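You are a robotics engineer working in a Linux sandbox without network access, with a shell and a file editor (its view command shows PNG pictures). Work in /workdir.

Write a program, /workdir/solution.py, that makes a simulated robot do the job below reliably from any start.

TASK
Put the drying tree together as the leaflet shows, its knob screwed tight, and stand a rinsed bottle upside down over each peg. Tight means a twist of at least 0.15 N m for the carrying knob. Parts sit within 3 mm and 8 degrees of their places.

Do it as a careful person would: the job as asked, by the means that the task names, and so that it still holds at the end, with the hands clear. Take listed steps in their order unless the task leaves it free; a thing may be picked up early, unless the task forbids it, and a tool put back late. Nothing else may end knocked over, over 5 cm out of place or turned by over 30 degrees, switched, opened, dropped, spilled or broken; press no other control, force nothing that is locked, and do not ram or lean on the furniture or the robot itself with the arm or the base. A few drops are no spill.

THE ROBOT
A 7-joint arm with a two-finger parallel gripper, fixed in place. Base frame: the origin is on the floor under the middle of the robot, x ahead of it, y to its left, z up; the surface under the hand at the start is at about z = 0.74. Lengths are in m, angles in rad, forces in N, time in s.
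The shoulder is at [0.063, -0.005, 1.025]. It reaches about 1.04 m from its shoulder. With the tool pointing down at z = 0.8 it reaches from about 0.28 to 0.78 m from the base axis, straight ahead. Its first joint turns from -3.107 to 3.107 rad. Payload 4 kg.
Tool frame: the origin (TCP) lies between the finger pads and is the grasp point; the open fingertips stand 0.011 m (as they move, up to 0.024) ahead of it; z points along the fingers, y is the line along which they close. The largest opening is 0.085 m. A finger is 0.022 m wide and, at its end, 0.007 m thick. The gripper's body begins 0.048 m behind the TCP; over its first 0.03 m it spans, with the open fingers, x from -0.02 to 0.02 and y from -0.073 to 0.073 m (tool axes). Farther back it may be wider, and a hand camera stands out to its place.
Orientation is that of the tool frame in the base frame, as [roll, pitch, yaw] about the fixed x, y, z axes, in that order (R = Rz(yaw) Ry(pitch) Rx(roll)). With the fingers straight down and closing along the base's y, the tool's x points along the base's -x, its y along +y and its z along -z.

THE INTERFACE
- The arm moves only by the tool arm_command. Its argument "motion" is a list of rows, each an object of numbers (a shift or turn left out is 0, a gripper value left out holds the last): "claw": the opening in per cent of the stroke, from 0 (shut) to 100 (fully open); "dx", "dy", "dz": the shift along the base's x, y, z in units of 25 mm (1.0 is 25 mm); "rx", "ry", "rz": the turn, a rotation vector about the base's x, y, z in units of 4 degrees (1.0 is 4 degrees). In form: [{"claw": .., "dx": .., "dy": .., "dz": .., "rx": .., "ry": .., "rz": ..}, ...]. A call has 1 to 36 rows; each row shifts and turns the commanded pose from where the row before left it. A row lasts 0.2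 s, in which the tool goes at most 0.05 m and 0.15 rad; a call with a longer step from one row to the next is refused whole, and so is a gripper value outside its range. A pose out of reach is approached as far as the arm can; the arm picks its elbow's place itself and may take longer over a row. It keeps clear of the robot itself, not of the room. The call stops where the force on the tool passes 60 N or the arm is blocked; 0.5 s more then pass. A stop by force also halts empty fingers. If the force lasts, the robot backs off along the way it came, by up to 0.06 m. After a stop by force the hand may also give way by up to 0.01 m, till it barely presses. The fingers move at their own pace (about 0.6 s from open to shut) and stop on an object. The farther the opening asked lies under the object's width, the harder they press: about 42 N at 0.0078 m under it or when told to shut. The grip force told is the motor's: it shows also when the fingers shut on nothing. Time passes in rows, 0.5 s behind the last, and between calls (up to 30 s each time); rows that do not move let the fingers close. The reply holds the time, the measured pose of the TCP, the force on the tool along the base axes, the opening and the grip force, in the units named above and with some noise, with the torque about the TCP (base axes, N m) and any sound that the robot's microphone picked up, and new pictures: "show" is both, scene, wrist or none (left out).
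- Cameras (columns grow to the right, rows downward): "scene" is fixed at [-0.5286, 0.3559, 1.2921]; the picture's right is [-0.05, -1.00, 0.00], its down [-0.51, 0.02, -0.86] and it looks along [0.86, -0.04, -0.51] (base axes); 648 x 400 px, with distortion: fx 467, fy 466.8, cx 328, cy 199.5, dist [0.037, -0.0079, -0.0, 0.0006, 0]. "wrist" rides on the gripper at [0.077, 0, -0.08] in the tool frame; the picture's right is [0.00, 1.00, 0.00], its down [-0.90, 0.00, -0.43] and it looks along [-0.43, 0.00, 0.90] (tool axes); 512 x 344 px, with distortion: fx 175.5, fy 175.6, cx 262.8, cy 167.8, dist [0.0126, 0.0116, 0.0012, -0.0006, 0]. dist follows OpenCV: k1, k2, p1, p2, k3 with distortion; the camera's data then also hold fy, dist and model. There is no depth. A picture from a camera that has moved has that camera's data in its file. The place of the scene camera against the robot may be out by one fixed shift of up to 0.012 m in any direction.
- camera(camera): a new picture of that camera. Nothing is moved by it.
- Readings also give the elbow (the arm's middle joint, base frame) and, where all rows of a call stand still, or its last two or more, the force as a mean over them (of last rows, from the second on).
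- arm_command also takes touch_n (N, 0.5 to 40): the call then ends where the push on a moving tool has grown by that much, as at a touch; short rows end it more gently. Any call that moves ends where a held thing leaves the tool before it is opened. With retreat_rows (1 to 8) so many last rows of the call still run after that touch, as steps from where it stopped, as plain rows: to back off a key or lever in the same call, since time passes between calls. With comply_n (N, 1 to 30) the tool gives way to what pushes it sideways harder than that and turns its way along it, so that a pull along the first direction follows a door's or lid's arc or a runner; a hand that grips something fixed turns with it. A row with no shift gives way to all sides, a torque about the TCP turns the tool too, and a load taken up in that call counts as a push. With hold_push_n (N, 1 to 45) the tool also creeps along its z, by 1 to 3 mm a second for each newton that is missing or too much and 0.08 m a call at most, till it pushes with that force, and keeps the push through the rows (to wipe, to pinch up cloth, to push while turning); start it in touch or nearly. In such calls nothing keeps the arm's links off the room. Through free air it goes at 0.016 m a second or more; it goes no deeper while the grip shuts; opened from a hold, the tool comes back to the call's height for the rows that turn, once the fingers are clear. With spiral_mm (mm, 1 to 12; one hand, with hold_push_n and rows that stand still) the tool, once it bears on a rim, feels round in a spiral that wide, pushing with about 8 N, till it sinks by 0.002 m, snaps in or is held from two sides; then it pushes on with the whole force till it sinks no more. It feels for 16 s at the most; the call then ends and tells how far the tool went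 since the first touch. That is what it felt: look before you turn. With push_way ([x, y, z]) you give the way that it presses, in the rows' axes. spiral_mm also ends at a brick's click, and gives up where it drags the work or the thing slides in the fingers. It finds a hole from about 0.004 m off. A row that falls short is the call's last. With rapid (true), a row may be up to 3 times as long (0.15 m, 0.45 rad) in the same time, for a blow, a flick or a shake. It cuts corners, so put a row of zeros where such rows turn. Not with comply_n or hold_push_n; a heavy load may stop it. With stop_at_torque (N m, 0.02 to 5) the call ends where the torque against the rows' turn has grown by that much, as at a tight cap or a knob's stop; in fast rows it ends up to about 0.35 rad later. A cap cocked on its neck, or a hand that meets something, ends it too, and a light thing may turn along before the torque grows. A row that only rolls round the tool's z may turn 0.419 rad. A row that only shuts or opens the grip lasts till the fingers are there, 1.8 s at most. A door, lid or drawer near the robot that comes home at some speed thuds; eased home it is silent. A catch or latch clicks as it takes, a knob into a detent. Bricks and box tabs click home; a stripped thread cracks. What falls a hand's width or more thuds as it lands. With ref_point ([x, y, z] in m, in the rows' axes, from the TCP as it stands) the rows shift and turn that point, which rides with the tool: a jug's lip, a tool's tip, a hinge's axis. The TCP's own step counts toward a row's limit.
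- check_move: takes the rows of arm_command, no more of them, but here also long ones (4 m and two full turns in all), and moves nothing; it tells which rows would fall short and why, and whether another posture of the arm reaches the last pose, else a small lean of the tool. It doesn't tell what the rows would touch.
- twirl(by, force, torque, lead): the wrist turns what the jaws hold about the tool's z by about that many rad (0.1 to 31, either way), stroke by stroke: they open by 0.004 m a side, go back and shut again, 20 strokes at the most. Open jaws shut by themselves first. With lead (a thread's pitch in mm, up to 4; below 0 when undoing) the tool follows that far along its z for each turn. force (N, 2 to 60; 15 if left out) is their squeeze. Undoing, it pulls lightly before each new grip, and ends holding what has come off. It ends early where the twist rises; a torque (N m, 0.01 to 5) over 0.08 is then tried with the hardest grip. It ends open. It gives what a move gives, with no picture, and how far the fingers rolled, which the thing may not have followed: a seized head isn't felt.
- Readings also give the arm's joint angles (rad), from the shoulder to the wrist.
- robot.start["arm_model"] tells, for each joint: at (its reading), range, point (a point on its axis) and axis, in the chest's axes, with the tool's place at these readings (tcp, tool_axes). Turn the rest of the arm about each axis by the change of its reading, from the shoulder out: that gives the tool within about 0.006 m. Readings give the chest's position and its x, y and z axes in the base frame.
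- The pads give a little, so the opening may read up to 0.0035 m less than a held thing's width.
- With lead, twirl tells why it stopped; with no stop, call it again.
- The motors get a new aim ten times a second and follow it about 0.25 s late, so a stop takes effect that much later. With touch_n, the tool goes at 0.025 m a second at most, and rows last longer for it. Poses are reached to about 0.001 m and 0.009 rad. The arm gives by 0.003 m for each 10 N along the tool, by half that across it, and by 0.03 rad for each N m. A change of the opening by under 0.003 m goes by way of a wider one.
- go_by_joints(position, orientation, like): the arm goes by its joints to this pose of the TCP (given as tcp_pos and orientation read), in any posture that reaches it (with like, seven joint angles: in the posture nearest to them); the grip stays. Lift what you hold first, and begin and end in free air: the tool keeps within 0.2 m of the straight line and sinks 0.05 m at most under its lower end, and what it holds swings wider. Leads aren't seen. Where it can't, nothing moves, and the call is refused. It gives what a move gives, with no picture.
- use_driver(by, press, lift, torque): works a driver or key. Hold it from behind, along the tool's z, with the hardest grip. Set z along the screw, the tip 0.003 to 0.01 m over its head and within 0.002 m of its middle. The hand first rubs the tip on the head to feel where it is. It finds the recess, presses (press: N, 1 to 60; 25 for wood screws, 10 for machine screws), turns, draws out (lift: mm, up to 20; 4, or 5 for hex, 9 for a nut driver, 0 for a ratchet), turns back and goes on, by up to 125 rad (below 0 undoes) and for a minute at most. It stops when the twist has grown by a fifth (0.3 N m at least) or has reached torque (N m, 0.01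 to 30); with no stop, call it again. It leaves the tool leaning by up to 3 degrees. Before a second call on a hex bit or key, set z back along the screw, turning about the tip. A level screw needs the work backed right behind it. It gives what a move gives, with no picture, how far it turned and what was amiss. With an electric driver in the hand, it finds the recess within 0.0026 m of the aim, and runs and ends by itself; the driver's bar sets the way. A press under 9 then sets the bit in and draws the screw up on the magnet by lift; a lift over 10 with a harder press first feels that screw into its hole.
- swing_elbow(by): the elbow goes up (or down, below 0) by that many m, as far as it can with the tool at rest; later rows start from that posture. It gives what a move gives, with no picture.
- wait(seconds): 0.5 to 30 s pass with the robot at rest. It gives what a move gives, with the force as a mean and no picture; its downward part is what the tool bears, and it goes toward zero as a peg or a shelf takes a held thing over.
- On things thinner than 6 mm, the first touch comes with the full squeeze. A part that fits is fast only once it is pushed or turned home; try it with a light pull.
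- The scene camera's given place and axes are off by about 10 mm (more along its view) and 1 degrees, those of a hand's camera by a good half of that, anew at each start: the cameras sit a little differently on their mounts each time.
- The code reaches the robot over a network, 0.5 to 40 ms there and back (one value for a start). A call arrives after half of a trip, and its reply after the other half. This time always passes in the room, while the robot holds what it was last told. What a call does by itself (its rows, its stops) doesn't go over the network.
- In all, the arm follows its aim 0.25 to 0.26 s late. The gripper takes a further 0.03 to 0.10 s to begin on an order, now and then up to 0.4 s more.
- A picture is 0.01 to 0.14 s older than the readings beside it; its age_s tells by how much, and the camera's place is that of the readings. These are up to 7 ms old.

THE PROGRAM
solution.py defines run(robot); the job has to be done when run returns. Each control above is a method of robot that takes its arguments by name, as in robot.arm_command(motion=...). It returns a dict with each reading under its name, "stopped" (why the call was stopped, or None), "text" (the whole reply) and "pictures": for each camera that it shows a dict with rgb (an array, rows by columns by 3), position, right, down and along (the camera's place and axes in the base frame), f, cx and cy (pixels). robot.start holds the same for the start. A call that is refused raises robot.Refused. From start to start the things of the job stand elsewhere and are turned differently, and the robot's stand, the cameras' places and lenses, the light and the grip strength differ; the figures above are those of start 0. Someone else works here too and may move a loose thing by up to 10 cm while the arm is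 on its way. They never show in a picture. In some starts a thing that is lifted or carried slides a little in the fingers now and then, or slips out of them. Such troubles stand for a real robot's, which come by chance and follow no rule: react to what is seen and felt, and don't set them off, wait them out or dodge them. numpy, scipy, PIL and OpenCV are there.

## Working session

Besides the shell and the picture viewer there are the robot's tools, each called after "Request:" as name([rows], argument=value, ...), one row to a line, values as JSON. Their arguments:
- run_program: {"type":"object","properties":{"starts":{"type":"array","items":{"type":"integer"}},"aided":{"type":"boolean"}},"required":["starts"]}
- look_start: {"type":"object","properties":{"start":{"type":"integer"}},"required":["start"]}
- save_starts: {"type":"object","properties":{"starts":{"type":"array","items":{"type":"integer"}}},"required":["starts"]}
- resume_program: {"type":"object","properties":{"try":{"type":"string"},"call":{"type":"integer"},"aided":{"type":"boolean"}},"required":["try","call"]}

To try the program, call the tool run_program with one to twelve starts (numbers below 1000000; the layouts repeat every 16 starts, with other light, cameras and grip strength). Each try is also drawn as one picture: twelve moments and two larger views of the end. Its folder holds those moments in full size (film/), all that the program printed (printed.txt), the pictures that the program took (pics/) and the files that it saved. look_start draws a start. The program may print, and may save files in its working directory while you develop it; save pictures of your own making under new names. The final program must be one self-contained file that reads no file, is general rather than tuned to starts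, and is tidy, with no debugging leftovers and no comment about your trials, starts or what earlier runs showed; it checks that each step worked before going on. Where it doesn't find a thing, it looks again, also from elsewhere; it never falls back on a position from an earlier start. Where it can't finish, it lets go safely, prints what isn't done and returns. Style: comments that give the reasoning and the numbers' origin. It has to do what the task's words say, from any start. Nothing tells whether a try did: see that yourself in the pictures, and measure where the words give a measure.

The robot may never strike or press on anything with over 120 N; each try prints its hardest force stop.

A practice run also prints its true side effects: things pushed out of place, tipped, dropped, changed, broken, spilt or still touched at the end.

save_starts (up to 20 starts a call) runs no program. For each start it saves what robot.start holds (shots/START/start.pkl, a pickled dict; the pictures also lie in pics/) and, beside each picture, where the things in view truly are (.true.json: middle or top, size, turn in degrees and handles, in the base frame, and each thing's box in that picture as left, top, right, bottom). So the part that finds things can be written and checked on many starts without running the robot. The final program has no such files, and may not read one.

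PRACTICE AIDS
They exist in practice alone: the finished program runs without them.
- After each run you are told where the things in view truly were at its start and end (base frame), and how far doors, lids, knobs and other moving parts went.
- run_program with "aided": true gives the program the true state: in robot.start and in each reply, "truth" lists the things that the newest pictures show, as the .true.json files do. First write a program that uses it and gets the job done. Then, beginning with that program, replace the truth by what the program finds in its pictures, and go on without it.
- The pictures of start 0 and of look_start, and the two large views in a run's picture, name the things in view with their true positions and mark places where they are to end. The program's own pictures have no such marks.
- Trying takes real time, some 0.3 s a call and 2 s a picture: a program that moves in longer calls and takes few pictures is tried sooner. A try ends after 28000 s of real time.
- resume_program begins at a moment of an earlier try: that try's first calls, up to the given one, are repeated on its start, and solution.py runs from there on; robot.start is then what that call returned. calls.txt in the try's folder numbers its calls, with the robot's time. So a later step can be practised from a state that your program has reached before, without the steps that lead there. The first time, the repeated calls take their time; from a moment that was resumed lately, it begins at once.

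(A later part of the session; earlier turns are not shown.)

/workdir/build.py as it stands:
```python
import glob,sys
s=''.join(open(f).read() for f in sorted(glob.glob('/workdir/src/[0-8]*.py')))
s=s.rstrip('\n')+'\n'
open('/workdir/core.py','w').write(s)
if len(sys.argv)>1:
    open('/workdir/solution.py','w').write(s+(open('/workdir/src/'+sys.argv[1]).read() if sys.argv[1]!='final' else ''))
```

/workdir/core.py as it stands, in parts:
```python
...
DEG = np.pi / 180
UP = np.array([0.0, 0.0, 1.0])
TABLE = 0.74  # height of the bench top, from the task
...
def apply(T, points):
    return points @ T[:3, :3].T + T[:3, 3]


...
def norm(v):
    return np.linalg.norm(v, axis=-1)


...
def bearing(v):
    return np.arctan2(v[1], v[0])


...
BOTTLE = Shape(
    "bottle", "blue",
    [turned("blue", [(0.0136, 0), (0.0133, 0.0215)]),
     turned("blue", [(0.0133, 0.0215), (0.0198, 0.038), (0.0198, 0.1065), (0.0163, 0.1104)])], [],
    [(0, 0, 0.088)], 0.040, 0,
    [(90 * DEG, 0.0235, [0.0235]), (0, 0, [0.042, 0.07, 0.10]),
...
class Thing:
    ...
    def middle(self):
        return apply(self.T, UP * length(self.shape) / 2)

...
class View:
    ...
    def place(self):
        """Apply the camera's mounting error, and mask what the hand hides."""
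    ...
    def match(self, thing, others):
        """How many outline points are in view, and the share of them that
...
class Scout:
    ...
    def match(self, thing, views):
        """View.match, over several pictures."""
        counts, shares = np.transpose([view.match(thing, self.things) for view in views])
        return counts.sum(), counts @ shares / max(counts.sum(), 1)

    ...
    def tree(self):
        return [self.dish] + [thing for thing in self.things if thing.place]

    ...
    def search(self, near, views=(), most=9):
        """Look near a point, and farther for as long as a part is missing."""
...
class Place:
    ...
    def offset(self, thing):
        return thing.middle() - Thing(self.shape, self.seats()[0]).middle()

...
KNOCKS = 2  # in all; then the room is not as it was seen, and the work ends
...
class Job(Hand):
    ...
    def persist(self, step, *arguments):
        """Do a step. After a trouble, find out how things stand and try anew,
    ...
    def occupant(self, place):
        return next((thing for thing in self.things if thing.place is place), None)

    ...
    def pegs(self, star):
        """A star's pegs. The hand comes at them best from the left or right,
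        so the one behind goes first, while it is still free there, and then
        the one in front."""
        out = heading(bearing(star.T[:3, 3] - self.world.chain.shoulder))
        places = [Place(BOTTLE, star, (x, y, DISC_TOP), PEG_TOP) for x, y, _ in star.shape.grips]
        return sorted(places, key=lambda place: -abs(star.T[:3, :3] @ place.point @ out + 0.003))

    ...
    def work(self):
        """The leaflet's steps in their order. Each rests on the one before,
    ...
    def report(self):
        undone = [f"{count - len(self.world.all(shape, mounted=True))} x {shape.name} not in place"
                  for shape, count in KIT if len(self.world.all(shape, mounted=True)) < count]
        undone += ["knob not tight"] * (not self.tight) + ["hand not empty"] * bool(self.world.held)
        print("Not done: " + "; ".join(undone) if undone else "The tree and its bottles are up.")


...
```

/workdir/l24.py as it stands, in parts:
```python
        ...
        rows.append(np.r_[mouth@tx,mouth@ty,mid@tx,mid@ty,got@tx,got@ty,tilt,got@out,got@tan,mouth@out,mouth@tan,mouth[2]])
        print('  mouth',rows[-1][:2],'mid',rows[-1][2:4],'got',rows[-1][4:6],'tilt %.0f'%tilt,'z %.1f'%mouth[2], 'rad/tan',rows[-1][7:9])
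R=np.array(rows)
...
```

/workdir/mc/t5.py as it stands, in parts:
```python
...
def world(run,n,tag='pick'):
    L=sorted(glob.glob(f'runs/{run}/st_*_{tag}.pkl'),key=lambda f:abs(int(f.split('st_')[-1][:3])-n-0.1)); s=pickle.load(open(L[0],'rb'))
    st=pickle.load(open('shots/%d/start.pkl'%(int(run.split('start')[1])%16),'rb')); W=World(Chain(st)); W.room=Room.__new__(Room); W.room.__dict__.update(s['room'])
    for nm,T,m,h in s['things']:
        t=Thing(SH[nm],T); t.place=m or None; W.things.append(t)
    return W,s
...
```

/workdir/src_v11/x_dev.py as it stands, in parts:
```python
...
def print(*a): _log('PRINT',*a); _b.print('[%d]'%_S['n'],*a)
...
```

View /workdir/v_fin.png

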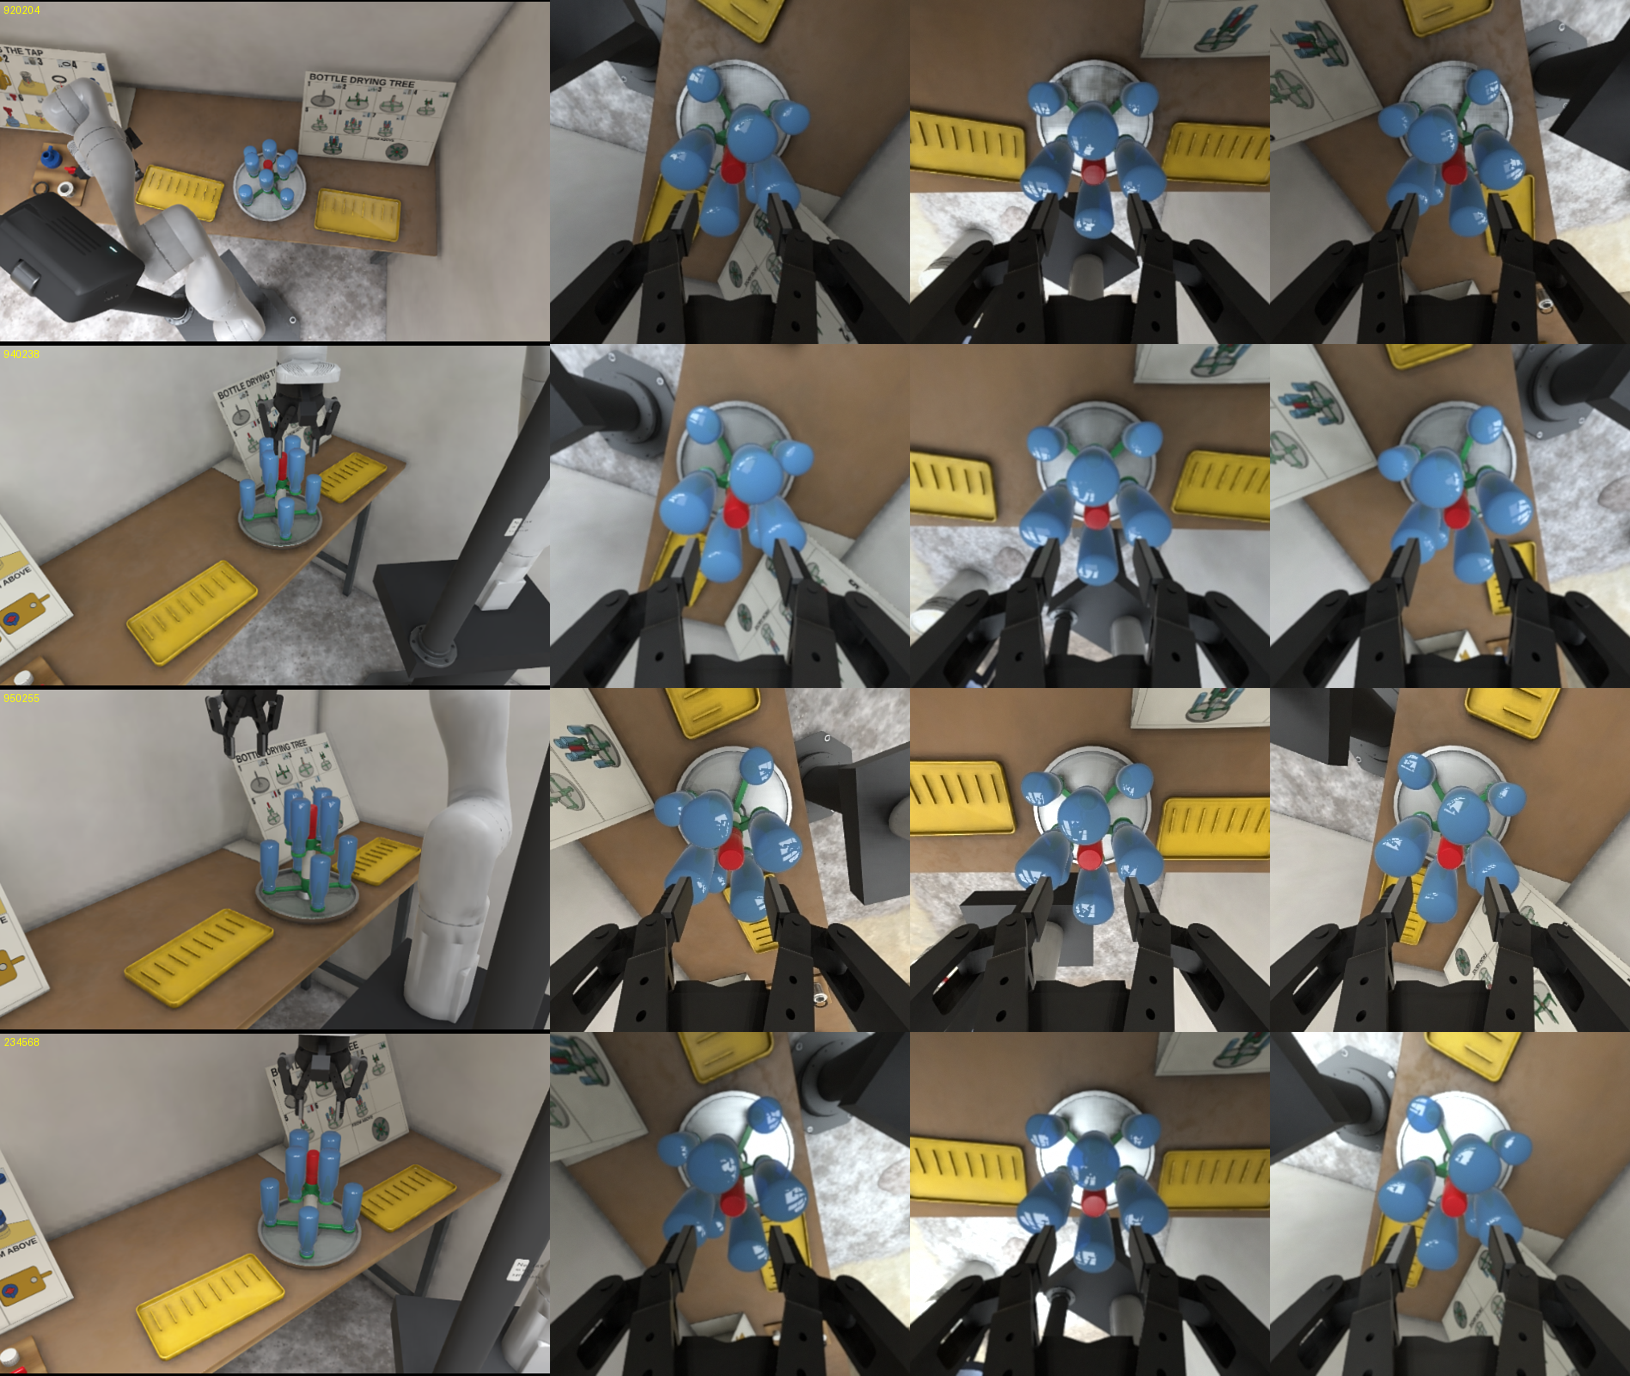

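```bash
cd /workdir && cat > src/x_exp4.py <<'EOF'

import pickle as _pk
def run(robot):
    job=Job(robot); log=[]; arm=job.arm
    over,way,sits=job.look_over,job.way,job.sits
    fin=job.finish; state=dict(pegs=None)
    def _way(thing,place):
        w=way(thing,place)
        if thing.place: print('  reseat %.1f'%(1e3*norm(place.offset(thing)[:2])),'way' if w else 'NO WAY', place.reseatings)
        return w
    def _fin(pegs):
        fin(pegs)
        st=pegs[-1].base
        print('fin star',np.round(st.T[:2,3]*1e3,1),'%.2f'%(bearing(st.T[:3,0])/DEG),'dish',np.round(job.dish.T[:2,3]*1e3,1),' '.join('(%.1f %.1f|%.1f)'%(*(1e3*job.occupant(p).middle()[:2]),1e3*norm(p.offset(job.occupant(p))[:2])) for p in pegs[-4:]))
    rel=job.release
    def _rel():
        if job.world.held.shape is BOTTLE:
            st=[t for t in job.tree() if t.shape.paint=='green'][0 if arm.T[2,3]<TABLE+0.16 else 1]
            print('  rel',np.round(1e3*apply(arm.T@job.world.hold,UP*0.055)[:2],1),'star',np.round(st.T[:2,3]*1e3,1),'%.2f'%(bearing(st.T[:3,0])/DEG),'tilt %.0f'%(np.arccos(-arm.T[2,2])/DEG),'from %.0f'%(bearing(arm.T[:3,2])/DEG))
        rel()
    job.way,job.finish,job.release=_way,_fin,_rel
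    job.work()
    job.tree_moved, job.knocks = False, min(job.knocks, KNOCKS - 1)
    job.persist(job.withdraw)
    job.report()
EOF
python3 build.py x_exp4.py
```

```text
(no output)
```

Request:
run_program(starts=[123457,940238,810017], aided=true)

```text
start 123457: the program ran to its end; ended at 1073 s after 455 calls; force stops 0; side effects: none; picture: runs/044_start123457/film.png
truly, at the start (base frame, m): drip dish middle [0.443, 0.279, 0.821], turned -51.0 degrees; large peg star middle [0.283, 0.683, 0.771], turned -132.0 degrees; spacer sleeve middle [0.67, 0.18, 0.775], turned 142.0 degrees; small peg star middle [0.429, 0.576, 0.771], turned -131.0 degrees; rinsed bottle middle [0.128, 0.565, 0.764], turned -44.0 degrees; rinsed bottle middle [0.171, 0.524, 0.764], turned -44.0 degrees; rinsed bottle middle [0.215, 0.483, 0.764], turned -44.0 degrees; rinsed bottle middle [0.258, 0.441, 0.764], turned -44.0 degrees; rinsed bottle middle [0.55, 0.101, 0.764], turned -44.0 degrees; rinsed bottle middle [0.593, 0.059, 0.764], turned -44.0 degrees; rinsed bottle middle [0.636, 0.017, 0.764], turned -44.0 degrees; rinsed bottle middle [0.679, -0.025, 0.764], turned -44.0 degrees; carrying knob middle [0.756, 0.052, 0.774], turned 53.0 degrees; bottle tray middle [0.614, 0.038, 0.747], turned -44.0 degrees
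truly, at the end (base frame, m): drip dish middle [0.443, 0.279, 0.821], turned -51.0 degrees; large peg star middle [0.443, 0.278, 0.793], turned -141.0 degrees; spacer sleeve middle [0.443, 0.278, 0.827], turned 129.0 degrees; small peg star middle [0.443, 0.278, 0.893], turned -141.0 degrees; rinsed bottle middle [0.356, 0.288, 0.825], turned -130.0 degrees; rinsed bottle middle [0.434, 0.192, 0.825], turned 1.0 degrees; rinsed bottle middle [0.407, 0.25, 0.925], turned -95.0 degrees; rinsed bottle middle [0.415, 0.314, 0.925], turned -127.0 degrees; rinsed bottle middle [0.471, 0.244, 0.925], turned 15.0 degrees; rinsed bottle middle [0.477, 0.304, 0.925], turned -28.0 degrees; rinsed bottle middle [0.451, 0.364, 0.825], turned -127.0 degrees; rinsed bottle middle [0.528, 0.271, 0.825], turned 21.0 degrees; carrying knob middle [0.443, 0.279, 0.921], turned -2.0 degrees
  rel [529.  269.9] star [442.9 278.3] 38.90 tilt 80 from 114
  rel [451.5 363.2] star [442.9 278.3] 38.90 tilt 70 from -36
  rel [356.9 287.4] star [442.9 278.3] 38.90 tilt 70 from -36
  rel [433.4 192.7] star [442.9 278.3] 38.90 tilt 70 from 91
fin star [443.1 278.1] 38.91 dish [443.1 278. ] (528.3 269.9|1.1) (450.7 363.3|1.6) (355.5 287.0|2.1) (433.4 191.5|1.2)
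  rel [477.3 304.9] star [442.7 277.8] 38.74 tilt 62 from 62
  rel [408.  250.5] star [442.7 277.8] 38.74 tilt 70 from -21
  rel [470.2 243.3] star [442.7 277.8] 38.74 tilt 63 from 105
  rel [415.3 312.3] star [442.7 277.8] 38.74 tilt 62 from -36
fin star [442.6 278. ] 39.15 dish [443.  278.2] (477.3 303.8|2.0) (407.1 250.1|1.3) (470.4 243.6|0.3) (414.7 313.2|1.1)
The tree and its bottles are up.

start 940238: the program ran to its end; ended at 994 s after 409 calls; force stops 0; side effects: none; picture: runs/044_start940238/film.png
truly, at the start (base frame, m): drip dish middle [0.344, 0.436, 0.821], turned -42.0 degrees; large peg star middle [0.213, 0.833, 0.771], turned 85.0 degrees; spacer sleeve middle [0.642, 0.255, 0.775], turned 78.0 degrees; small peg star middle [0.457, 0.69, 0.771], turned 176.0 degrees; rinsed bottle middle [0.018, 0.72, 0.764], turned -52.0 degrees; rinsed bottle middle [0.055, 0.673, 0.764], turned -52.0 degrees; rinsed bottle middle [0.092, 0.626, 0.764], turned -52.0 degrees; rinsed bottle middle [0.129, 0.579, 0.764], turned -52.0 degrees; rinsed bottle middle [0.473, 0.267, 0.764], turned -50.0 degrees; rinsed bottle middle [0.511, 0.221, 0.764], turned -50.0 degrees; rinsed bottle middle [0.55, 0.175, 0.764], turned -50.0 degrees; rinsed bottle middle [0.588, 0.13, 0.764], turned -50.0 degrees; carrying knob middle [0.579, 0.335, 0.774], turned 26.0 degrees; bottle tray middle [0.073, 0.65, 0.747], turned -52.0 degrees
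truly, at the end (base frame, m): drip dish middle [0.344, 0.436, 0.821], turned -42.0 degrees; large peg star middle [0.345, 0.436, 0.793], turned 138.0 degrees; spacer sleeve middle [0.345, 0.436, 0.827], turned 138.0 degrees; small peg star middle [0.345, 0.436, 0.893], turned 138.0 degrees; rinsed bottle middle [0.349, 0.35, 0.825], turned -7.0 degrees; rinsed bottle middle [0.339, 0.522, 0.825], turned -108.0 degrees; rinsed bottle middle [0.259, 0.432, 0.825], turned -117.0 degrees; rinsed bottle middle [0.378, 0.406, 0.925], turned 17.0 degrees; rinsed bottle middle [0.311, 0.466, 0.925], turned -117.0 degrees; rinsed bottle middle [0.373, 0.467, 0.925], turned -40.0 degrees; rinsed bottle middle [0.315, 0.404, 0.925], turned 18.0 degrees; carrying knob middle [0.344, 0.436, 0.921], turned -3.0 degrees; bottle tray middle [0.073, 0.649, 0.747], turned -52.0 degrees
  rel [339.4 521.8] star [344.2 436.5] 138.09 tilt 89 from -19
  rel [348.6 350.6] star [344.2 436.5] 138.09 tilt 90 from 100
  rel [429.9 441.5] star [344.2 436.5] 138.09 tilt 80 from 139
  rel [259.2 431.6] star [344.2 436.5] 138.09 tilt 70 from -27
fin star [344.3 436.5] 138.29 dish [344.1 436.6] (338.3 522.2|1.0) (348.7 349.7|1.0) (430.3 441.8|0.4) (257.8 432.4|1.1)
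  rel [373.5 469.3] star [343.9 436.4] 47.69 tilt 62 from 48
  rel [314.5 404.5] star [343.9 436.4] 47.69 tilt 70 from 108
  rel [311.5 466.1] star [343.9 436.4] 47.69 tilt 70 from -12
  rel [377.2 406.8] star [343.9 436.4] 47.69 tilt 69 from 123
fin star [343.8 436.5] 47.33 dish [344.1 436.6] (373.3 467.0|1.8) (314.6 404.0|0.6) (310.9 466.4|0.7) (377.5 406.5|1.3)
The tree and its bottles are up.

start 810017: the program ran to its end; ended at 1001 s after 411 calls; force stops 0; side effects: none; picture: runs/044_start810017/film.png
truly, at the start (base frame, m): drip dish middle [0.443, 0.279, 0.821], turned -51.0 degrees; large peg star middle [0.283, 0.683, 0.771], turned -132.0 degrees; spacer sleeve middle [0.67, 0.18, 0.775], turned 142.0 degrees; small peg star middle [0.429, 0.576, 0.771], turned -131.0 degrees; rinsed bottle middle [0.128, 0.565, 0.764], turned -44.0 degrees; rinsed bottle middle [0.171, 0.524, 0.764], turned -44.0 degrees; rinsed bottle middle [0.215, 0.483, 0.764], turned -44.0 degrees; rinsed bottle middle [0.258, 0.441, 0.764], turned -44.0 degrees; rinsed bottle middle [0.55, 0.101, 0.764], turned -44.0 degrees; rinsed bottle middle [0.593, 0.059, 0.764], turned -44.0 degrees; rinsed bottle middle [0.636, 0.017, 0.764], turned -44.0 degrees; rinsed bottle middle [0.679, -0.025, 0.764], turned -44.0 degrees; carrying knob middle [0.756, 0.052, 0.774], turned 53.0 degrees; bottle tray middle [0.614, 0.038, 0.747], turned -44.0 degrees
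truly, at the end (base frame, m): drip dish middle [0.443, 0.279, 0.821], turned -51.0 degrees; large peg star middle [0.443, 0.279, 0.793], turned -141.0 degrees; spacer sleeve middle [0.443, 0.279, 0.827], turned 129.0 degrees; small peg star middle [0.443, 0.279, 0.893], turned -142.0 degrees; rinsed bottle middle [0.357, 0.288, 0.825], turned -124.0 degrees; rinsed bottle middle [0.433, 0.192, 0.825], turned 17.0 degrees; rinsed bottle middle [0.408, 0.252, 0.925], turned -95.0 degrees; rinsed bottle middle [0.414, 0.314, 0.925], turned -119.0 degrees; rinsed bottle middle [0.47, 0.246, 0.925], turned 24.0 degrees; rinsed bottle middle [0.477, 0.307, 0.925], turned -21.0 degrees; rinsed bottle middle [0.452, 0.364, 0.825], turned -128.0 degrees; rinsed bottle middle [0.528, 0.269, 0.825], turned 34.0 degrees; carrying knob middle [0.443, 0.279, 0.921], turned 1.0 degrees; bottle tray middle [0.614, 0.038, 0.747], turned -44.0 degrees
Trouble: the small peg star slipped out of the fingers
  rel [528.  268.6] star [441.9 279.2] 38.47 tilt 79 from 113
  rel [451.9 364.5] star [441.9 279.2] 38.47 tilt 70 from -37
  rel [356.6 288.4] star [441.9 279.2] 38.47 tilt 70 from -36
  rel [432.5 193.7] star [441.9 279.2] 38.47 tilt 81 from 91
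fin star [442.3 279. ] 38.89 dish [442.6 278.9] (527.3 269.5|0.5) (451.8 364.9|0.6) (356.2 288.4|0.6) (432.5 192.1|1.5)
  rel [476.2 306.6] star [441.9 279.3] 38.16 tilt 62 from 68
  rel [407.3 252.3] star [441.9 279.3] 38.16 tilt 70 from -21
  rel [469.4 244.8] star [441.9 279.3] 38.16 tilt 62 from 106
  rel [414.5 314.4] star [441.9 279.3] 38.16 tilt 62 from -29
fin star [442.  279.3] 37.58 dish [442.6 278.8] (476.3 306.7|0.9) (406.8 252.0|0.5) (469.6 245.7|1.5) (414.3 313.9|0.9)
The tree and its bottles are up.
```

```bash
cd /workdir && cp final_v11.py solution.py && python3 build.py && cmp core.py solution.py && echo "solution.py = final_v11 = src" && cat > l27.py <<'EOF'
import numpy as np,io,contextlib
A={}
for f in ('m42.py','m43.py'):
    g={}
    with contextlib.redirect_stdout(io.StringIO()): exec(open(f).read(),g)
    A.update(g['D'])
pegs=g['pegs']; sh=np.array([63,-5])
out={}
for s,(d,L,S,M,K,lo,up) in A.items():
    o=np.array(d[:2])-sh; o=o/np.linalg.norm(o); l=np.array([-o[1],o[0]])
    for tier,c,R,a0,B in (('lower',L,86,45,lo),('upper',M,44,0,up)):
        P=pegs(c,c[2],R,a0)
        for b in B:
            p=P[np.linalg.norm(P-b,axis=1).argmin()]; r=(p-c[:2])/R; e=b-p
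            where='behind' if r@o>0.707 else 'front' if r@o<-0.707 else 'left' if r@l>0 else 'right'
            out.setdefault((tier,where),[]).append((e@o,e@l,np.linalg.norm(e)))
for k in sorted(out):
    v=np.array(out[k]); print(k,len(v),'mean away/left',v[:,:2].mean(0).round(2),'sd',v[:,:2].std(0).round(2),'mean dist %.2f max %.1f'%(v[:,2].mean(),v[:,2].max()))
EOF
python3 l27.py
```

```text
solution.py = final_v11 = src
('lower', 'behind') 23 mean away/left [0.27 0.23] sd [0.5  1.22] mean dist 1.09 max 3.4
('lower', 'front') 24 mean away/left [0.3  0.57] sd [0.76 0.71] mean dist 1.04 max 2.5
('lower', 'left') 24 mean away/left [0.27 0.31] sd [0.74 0.92] mean dist 1.09 max 2.5
('lower', 'right') 23 mean away/left [0.12 0.19] sd [0.69 0.82] mean dist 1.01 max 2.0
('upper', 'behind') 24 mean away/left [-0.54  0.12] sd [0.97 1.05] mean dist 1.36 max 2.8
('upper', 'front') 24 mean away/left [-0.11  0.44] sd [0.79 0.91] mean dist 1.18 max 2.6
('upper', 'left') 24 mean away/left [0.08 0.28] sd [0.7  1.02] mean dist 1.15 max 2.4
('upper', 'right') 24 mean away/left [-0.16  0.35] sd [0.75 0.87] mean dist 1.09 max 2.6
```

```bash
cd /workdir && python3 l26.py m42.py 042 800000 810017 820034 830051 840068 850085 860102 870119 880136 890153 900170 910187 > o42.txt 2>&1 & cd /workdir && python3 l26.py m43.py 043 930221 940238 950255 961212 972333 983454 994575 123457 234568 345670 456787 920204 > o43.txt 2>&1; wait; cd /workdir; python3 - <<'EOF'
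import re
for f in ('o42.txt','o43.txt'):
    cur=None;res={}
    for l in open(f):
        m=re.match(r'(\d+) large',l)
        if m: cur=m.group(1); res[cur]=[]
        elif 'off' in l: res[cur].append(float(re.search(r'off ([\d.]+)',l).group(1)))
        else: print(l.rstrip()[:150])
    for k,v in res.items(): print(k,v,'max',max(v))
EOF
```

```text
800000 [1.2, 1.0, 0.4, 1.5, 0.9, 1.2, 1.7, 1.6] max 1.7
810017 [0.5, 2.6, 1.1, 0.7, 2.6, 1.4, 0.9, 1.4] max 2.6
820034 [0.8, 0.5, 1.0, 1.3, 1.5, 0.5, 1.0, 0.7] max 1.5
830051 [1.3, 0.8, 0.7, 0.1, 0.8, 0.5, 1.2, 1.9] max 1.9
840068 [2.5, 0.6, 0.2, 0.3, 2.2, 2.6, 2.1, 0.8] max 2.6
850085 [0.3, 0.6, 1.4, 1.5, 0.4, 1.3, 1.2, 0.2] max 1.5
860102 [0.1, 1.2, 1.8, 1.1, 0.7, 0.7, 2.2, 1.1] max 2.2
870119 [1.9, 0.7, 0.6, 1.3, 1.8, 0.9, 1.2, 1.7] max 1.9
880136 [2.2, 1.4, 1.0, 1.4, 1.1, 0.7, 1.1, 1.0] max 2.2
890153 [1.3, 0.2, 0.8, 0.8, 1.2, 0.4, 0.9, 1.9] max 1.9
900170 [0.6, 0.8, 0.5, 0.7, 0.9, 1.7, 0.6, 1.1] max 1.7
910187 [0.5, 1.8, 0.6, 0.8, 2.8, 2.7, 0.2, 2.1] max 2.8
930221 [0.5, 0.5, 0.8, 0.9, 1.4, 1.9, 1.0, 1.7] max 1.9
940238 [2.2, 1.7, 1.0, 0.9, 1.4, 0.5, 1.3, 2.7] max 2.7
950255 [0.4, 0.5, 0.6, 0.9, 1.2, 1.6, 1.3, 1.1] max 1.6
961212 [0.9, 1.3, 0.3, 0.4, 0.9, 0.5, 1.4, 1.6] max 1.6
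972333 [1.4, 0.8, 1.7, 0.8, 0.9, 1.4, 0.6, 0.5] max 1.7
983454 [0.7, 0.6, 0.9, 2.1, 2.0, 1.8, 1.3, 2.8] max 2.8
994575 [0.9, 0.8, 0.6, 1.1, 1.1, 0.7, 0.6, 0.2] max 1.1
123457 [1.2, 1.3, 1.0, 1.8, 2.4, 1.3, 3.0, 0.7] max 3.0
234568 [0.7, 2.4, 0.8, 0.5, 1.9, 0.6, 2.2, 1.8] max 2.4
345670 [1.2, 0.6, 1.4, 1.5, 0.8, 1.1, 0.5, 0.5] max 1.5
456787 [1.2, 1.1, 0.8, 1.7, 1.0, 0.3, 0.9, 0.4] max 1.7
920204 [0.5, 0.3, 0.4, 1.4, 0.5, 0.1, 0.7, 0.8] max 1.4
```

```bash
cd /workdir && python3 lint.py; awk 'length>100' solution.py | wc -l; cmp solution.py final_v11.py && echo same; grep -nEi "open\(|pickle|imwrite|\.save\(|truth|debug|todo|trial|earlier (run|start|tr)|start [0-9]|practice|aided" solution.py; echo "--prints:"; grep -n "print(" solution.py; echo "--imports:"; grep -nE "^(import|from) " solution.py; echo "--printed in the 24 tries:"; cat runs/04[23]_start*/printed.txt | sort | uniq -c; sed -n '/^def trued/,/^def \|^class /p' solution.py | head -50
```

```text
undefined []
2133 lines
0
same
--prints:
559:            score = cv2.filter2D(image, -1, footprint(shape, poses[-1], cell),
599:def footprint(shape, T, cell):
1943:                print(f"Trouble: {trouble}")
2123:        print("Not done: " + "; ".join(undone) if undone else "The tree and its bottles are up.")
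--imports:
12:import itertools
13:import warnings
14:from collections import namedtuple
15:from contextlib import contextmanager, suppress
16:from functools import lru_cache
18:import cv2
19:import numpy as np
20:from scipy.ndimage import gaussian_filter1d, grey_closing, label
21:from scipy.sparse.csgraph import dijkstra
22:from scipy.spatial.transform import Rotation
--printed in the 24 tries:
     24 The tree and its bottles are up.
      1 Trouble: the carrying knob slipped out of the fingers
def trued(T, views):
    """The dish's pose T, turned by a few degrees to suit close pictures of the
    post's end. Averaged along its length, a side of the square is steepest at
    the true angle. With 45 px to a side that is good to about 0.2 degrees."""
    across, along = np.meshgrid(np.arange(-0.0018, 0.0018, 1e-4), np.arange(-0.005, 0.005, 2e-4))
    side = np.dstack([POST_HALF + across, along, across * 0 + POST_TOP])
    angles = np.arange(-5, 5, 0.1) * DEG
    steepness = np.zeros(len(angles))
    for view, k, i in itertools.product(views, range(4), range(len(angles))):
        q = view.project(apply(T @ yawed(angles[i] + k * 90 * DEG), side))[0]
        strip = cv2.remap(view.rgb, np.float32(q), None, cv2.INTER_CUBIC)
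        steepness[i] += norm(np.diff(strip.mean((0, 2))))
    return T @ yawed(angles[gaussian_filter1d(steepness, 4).argmax()] - POST_TURN)


def footprint(shape, T, cell):
```

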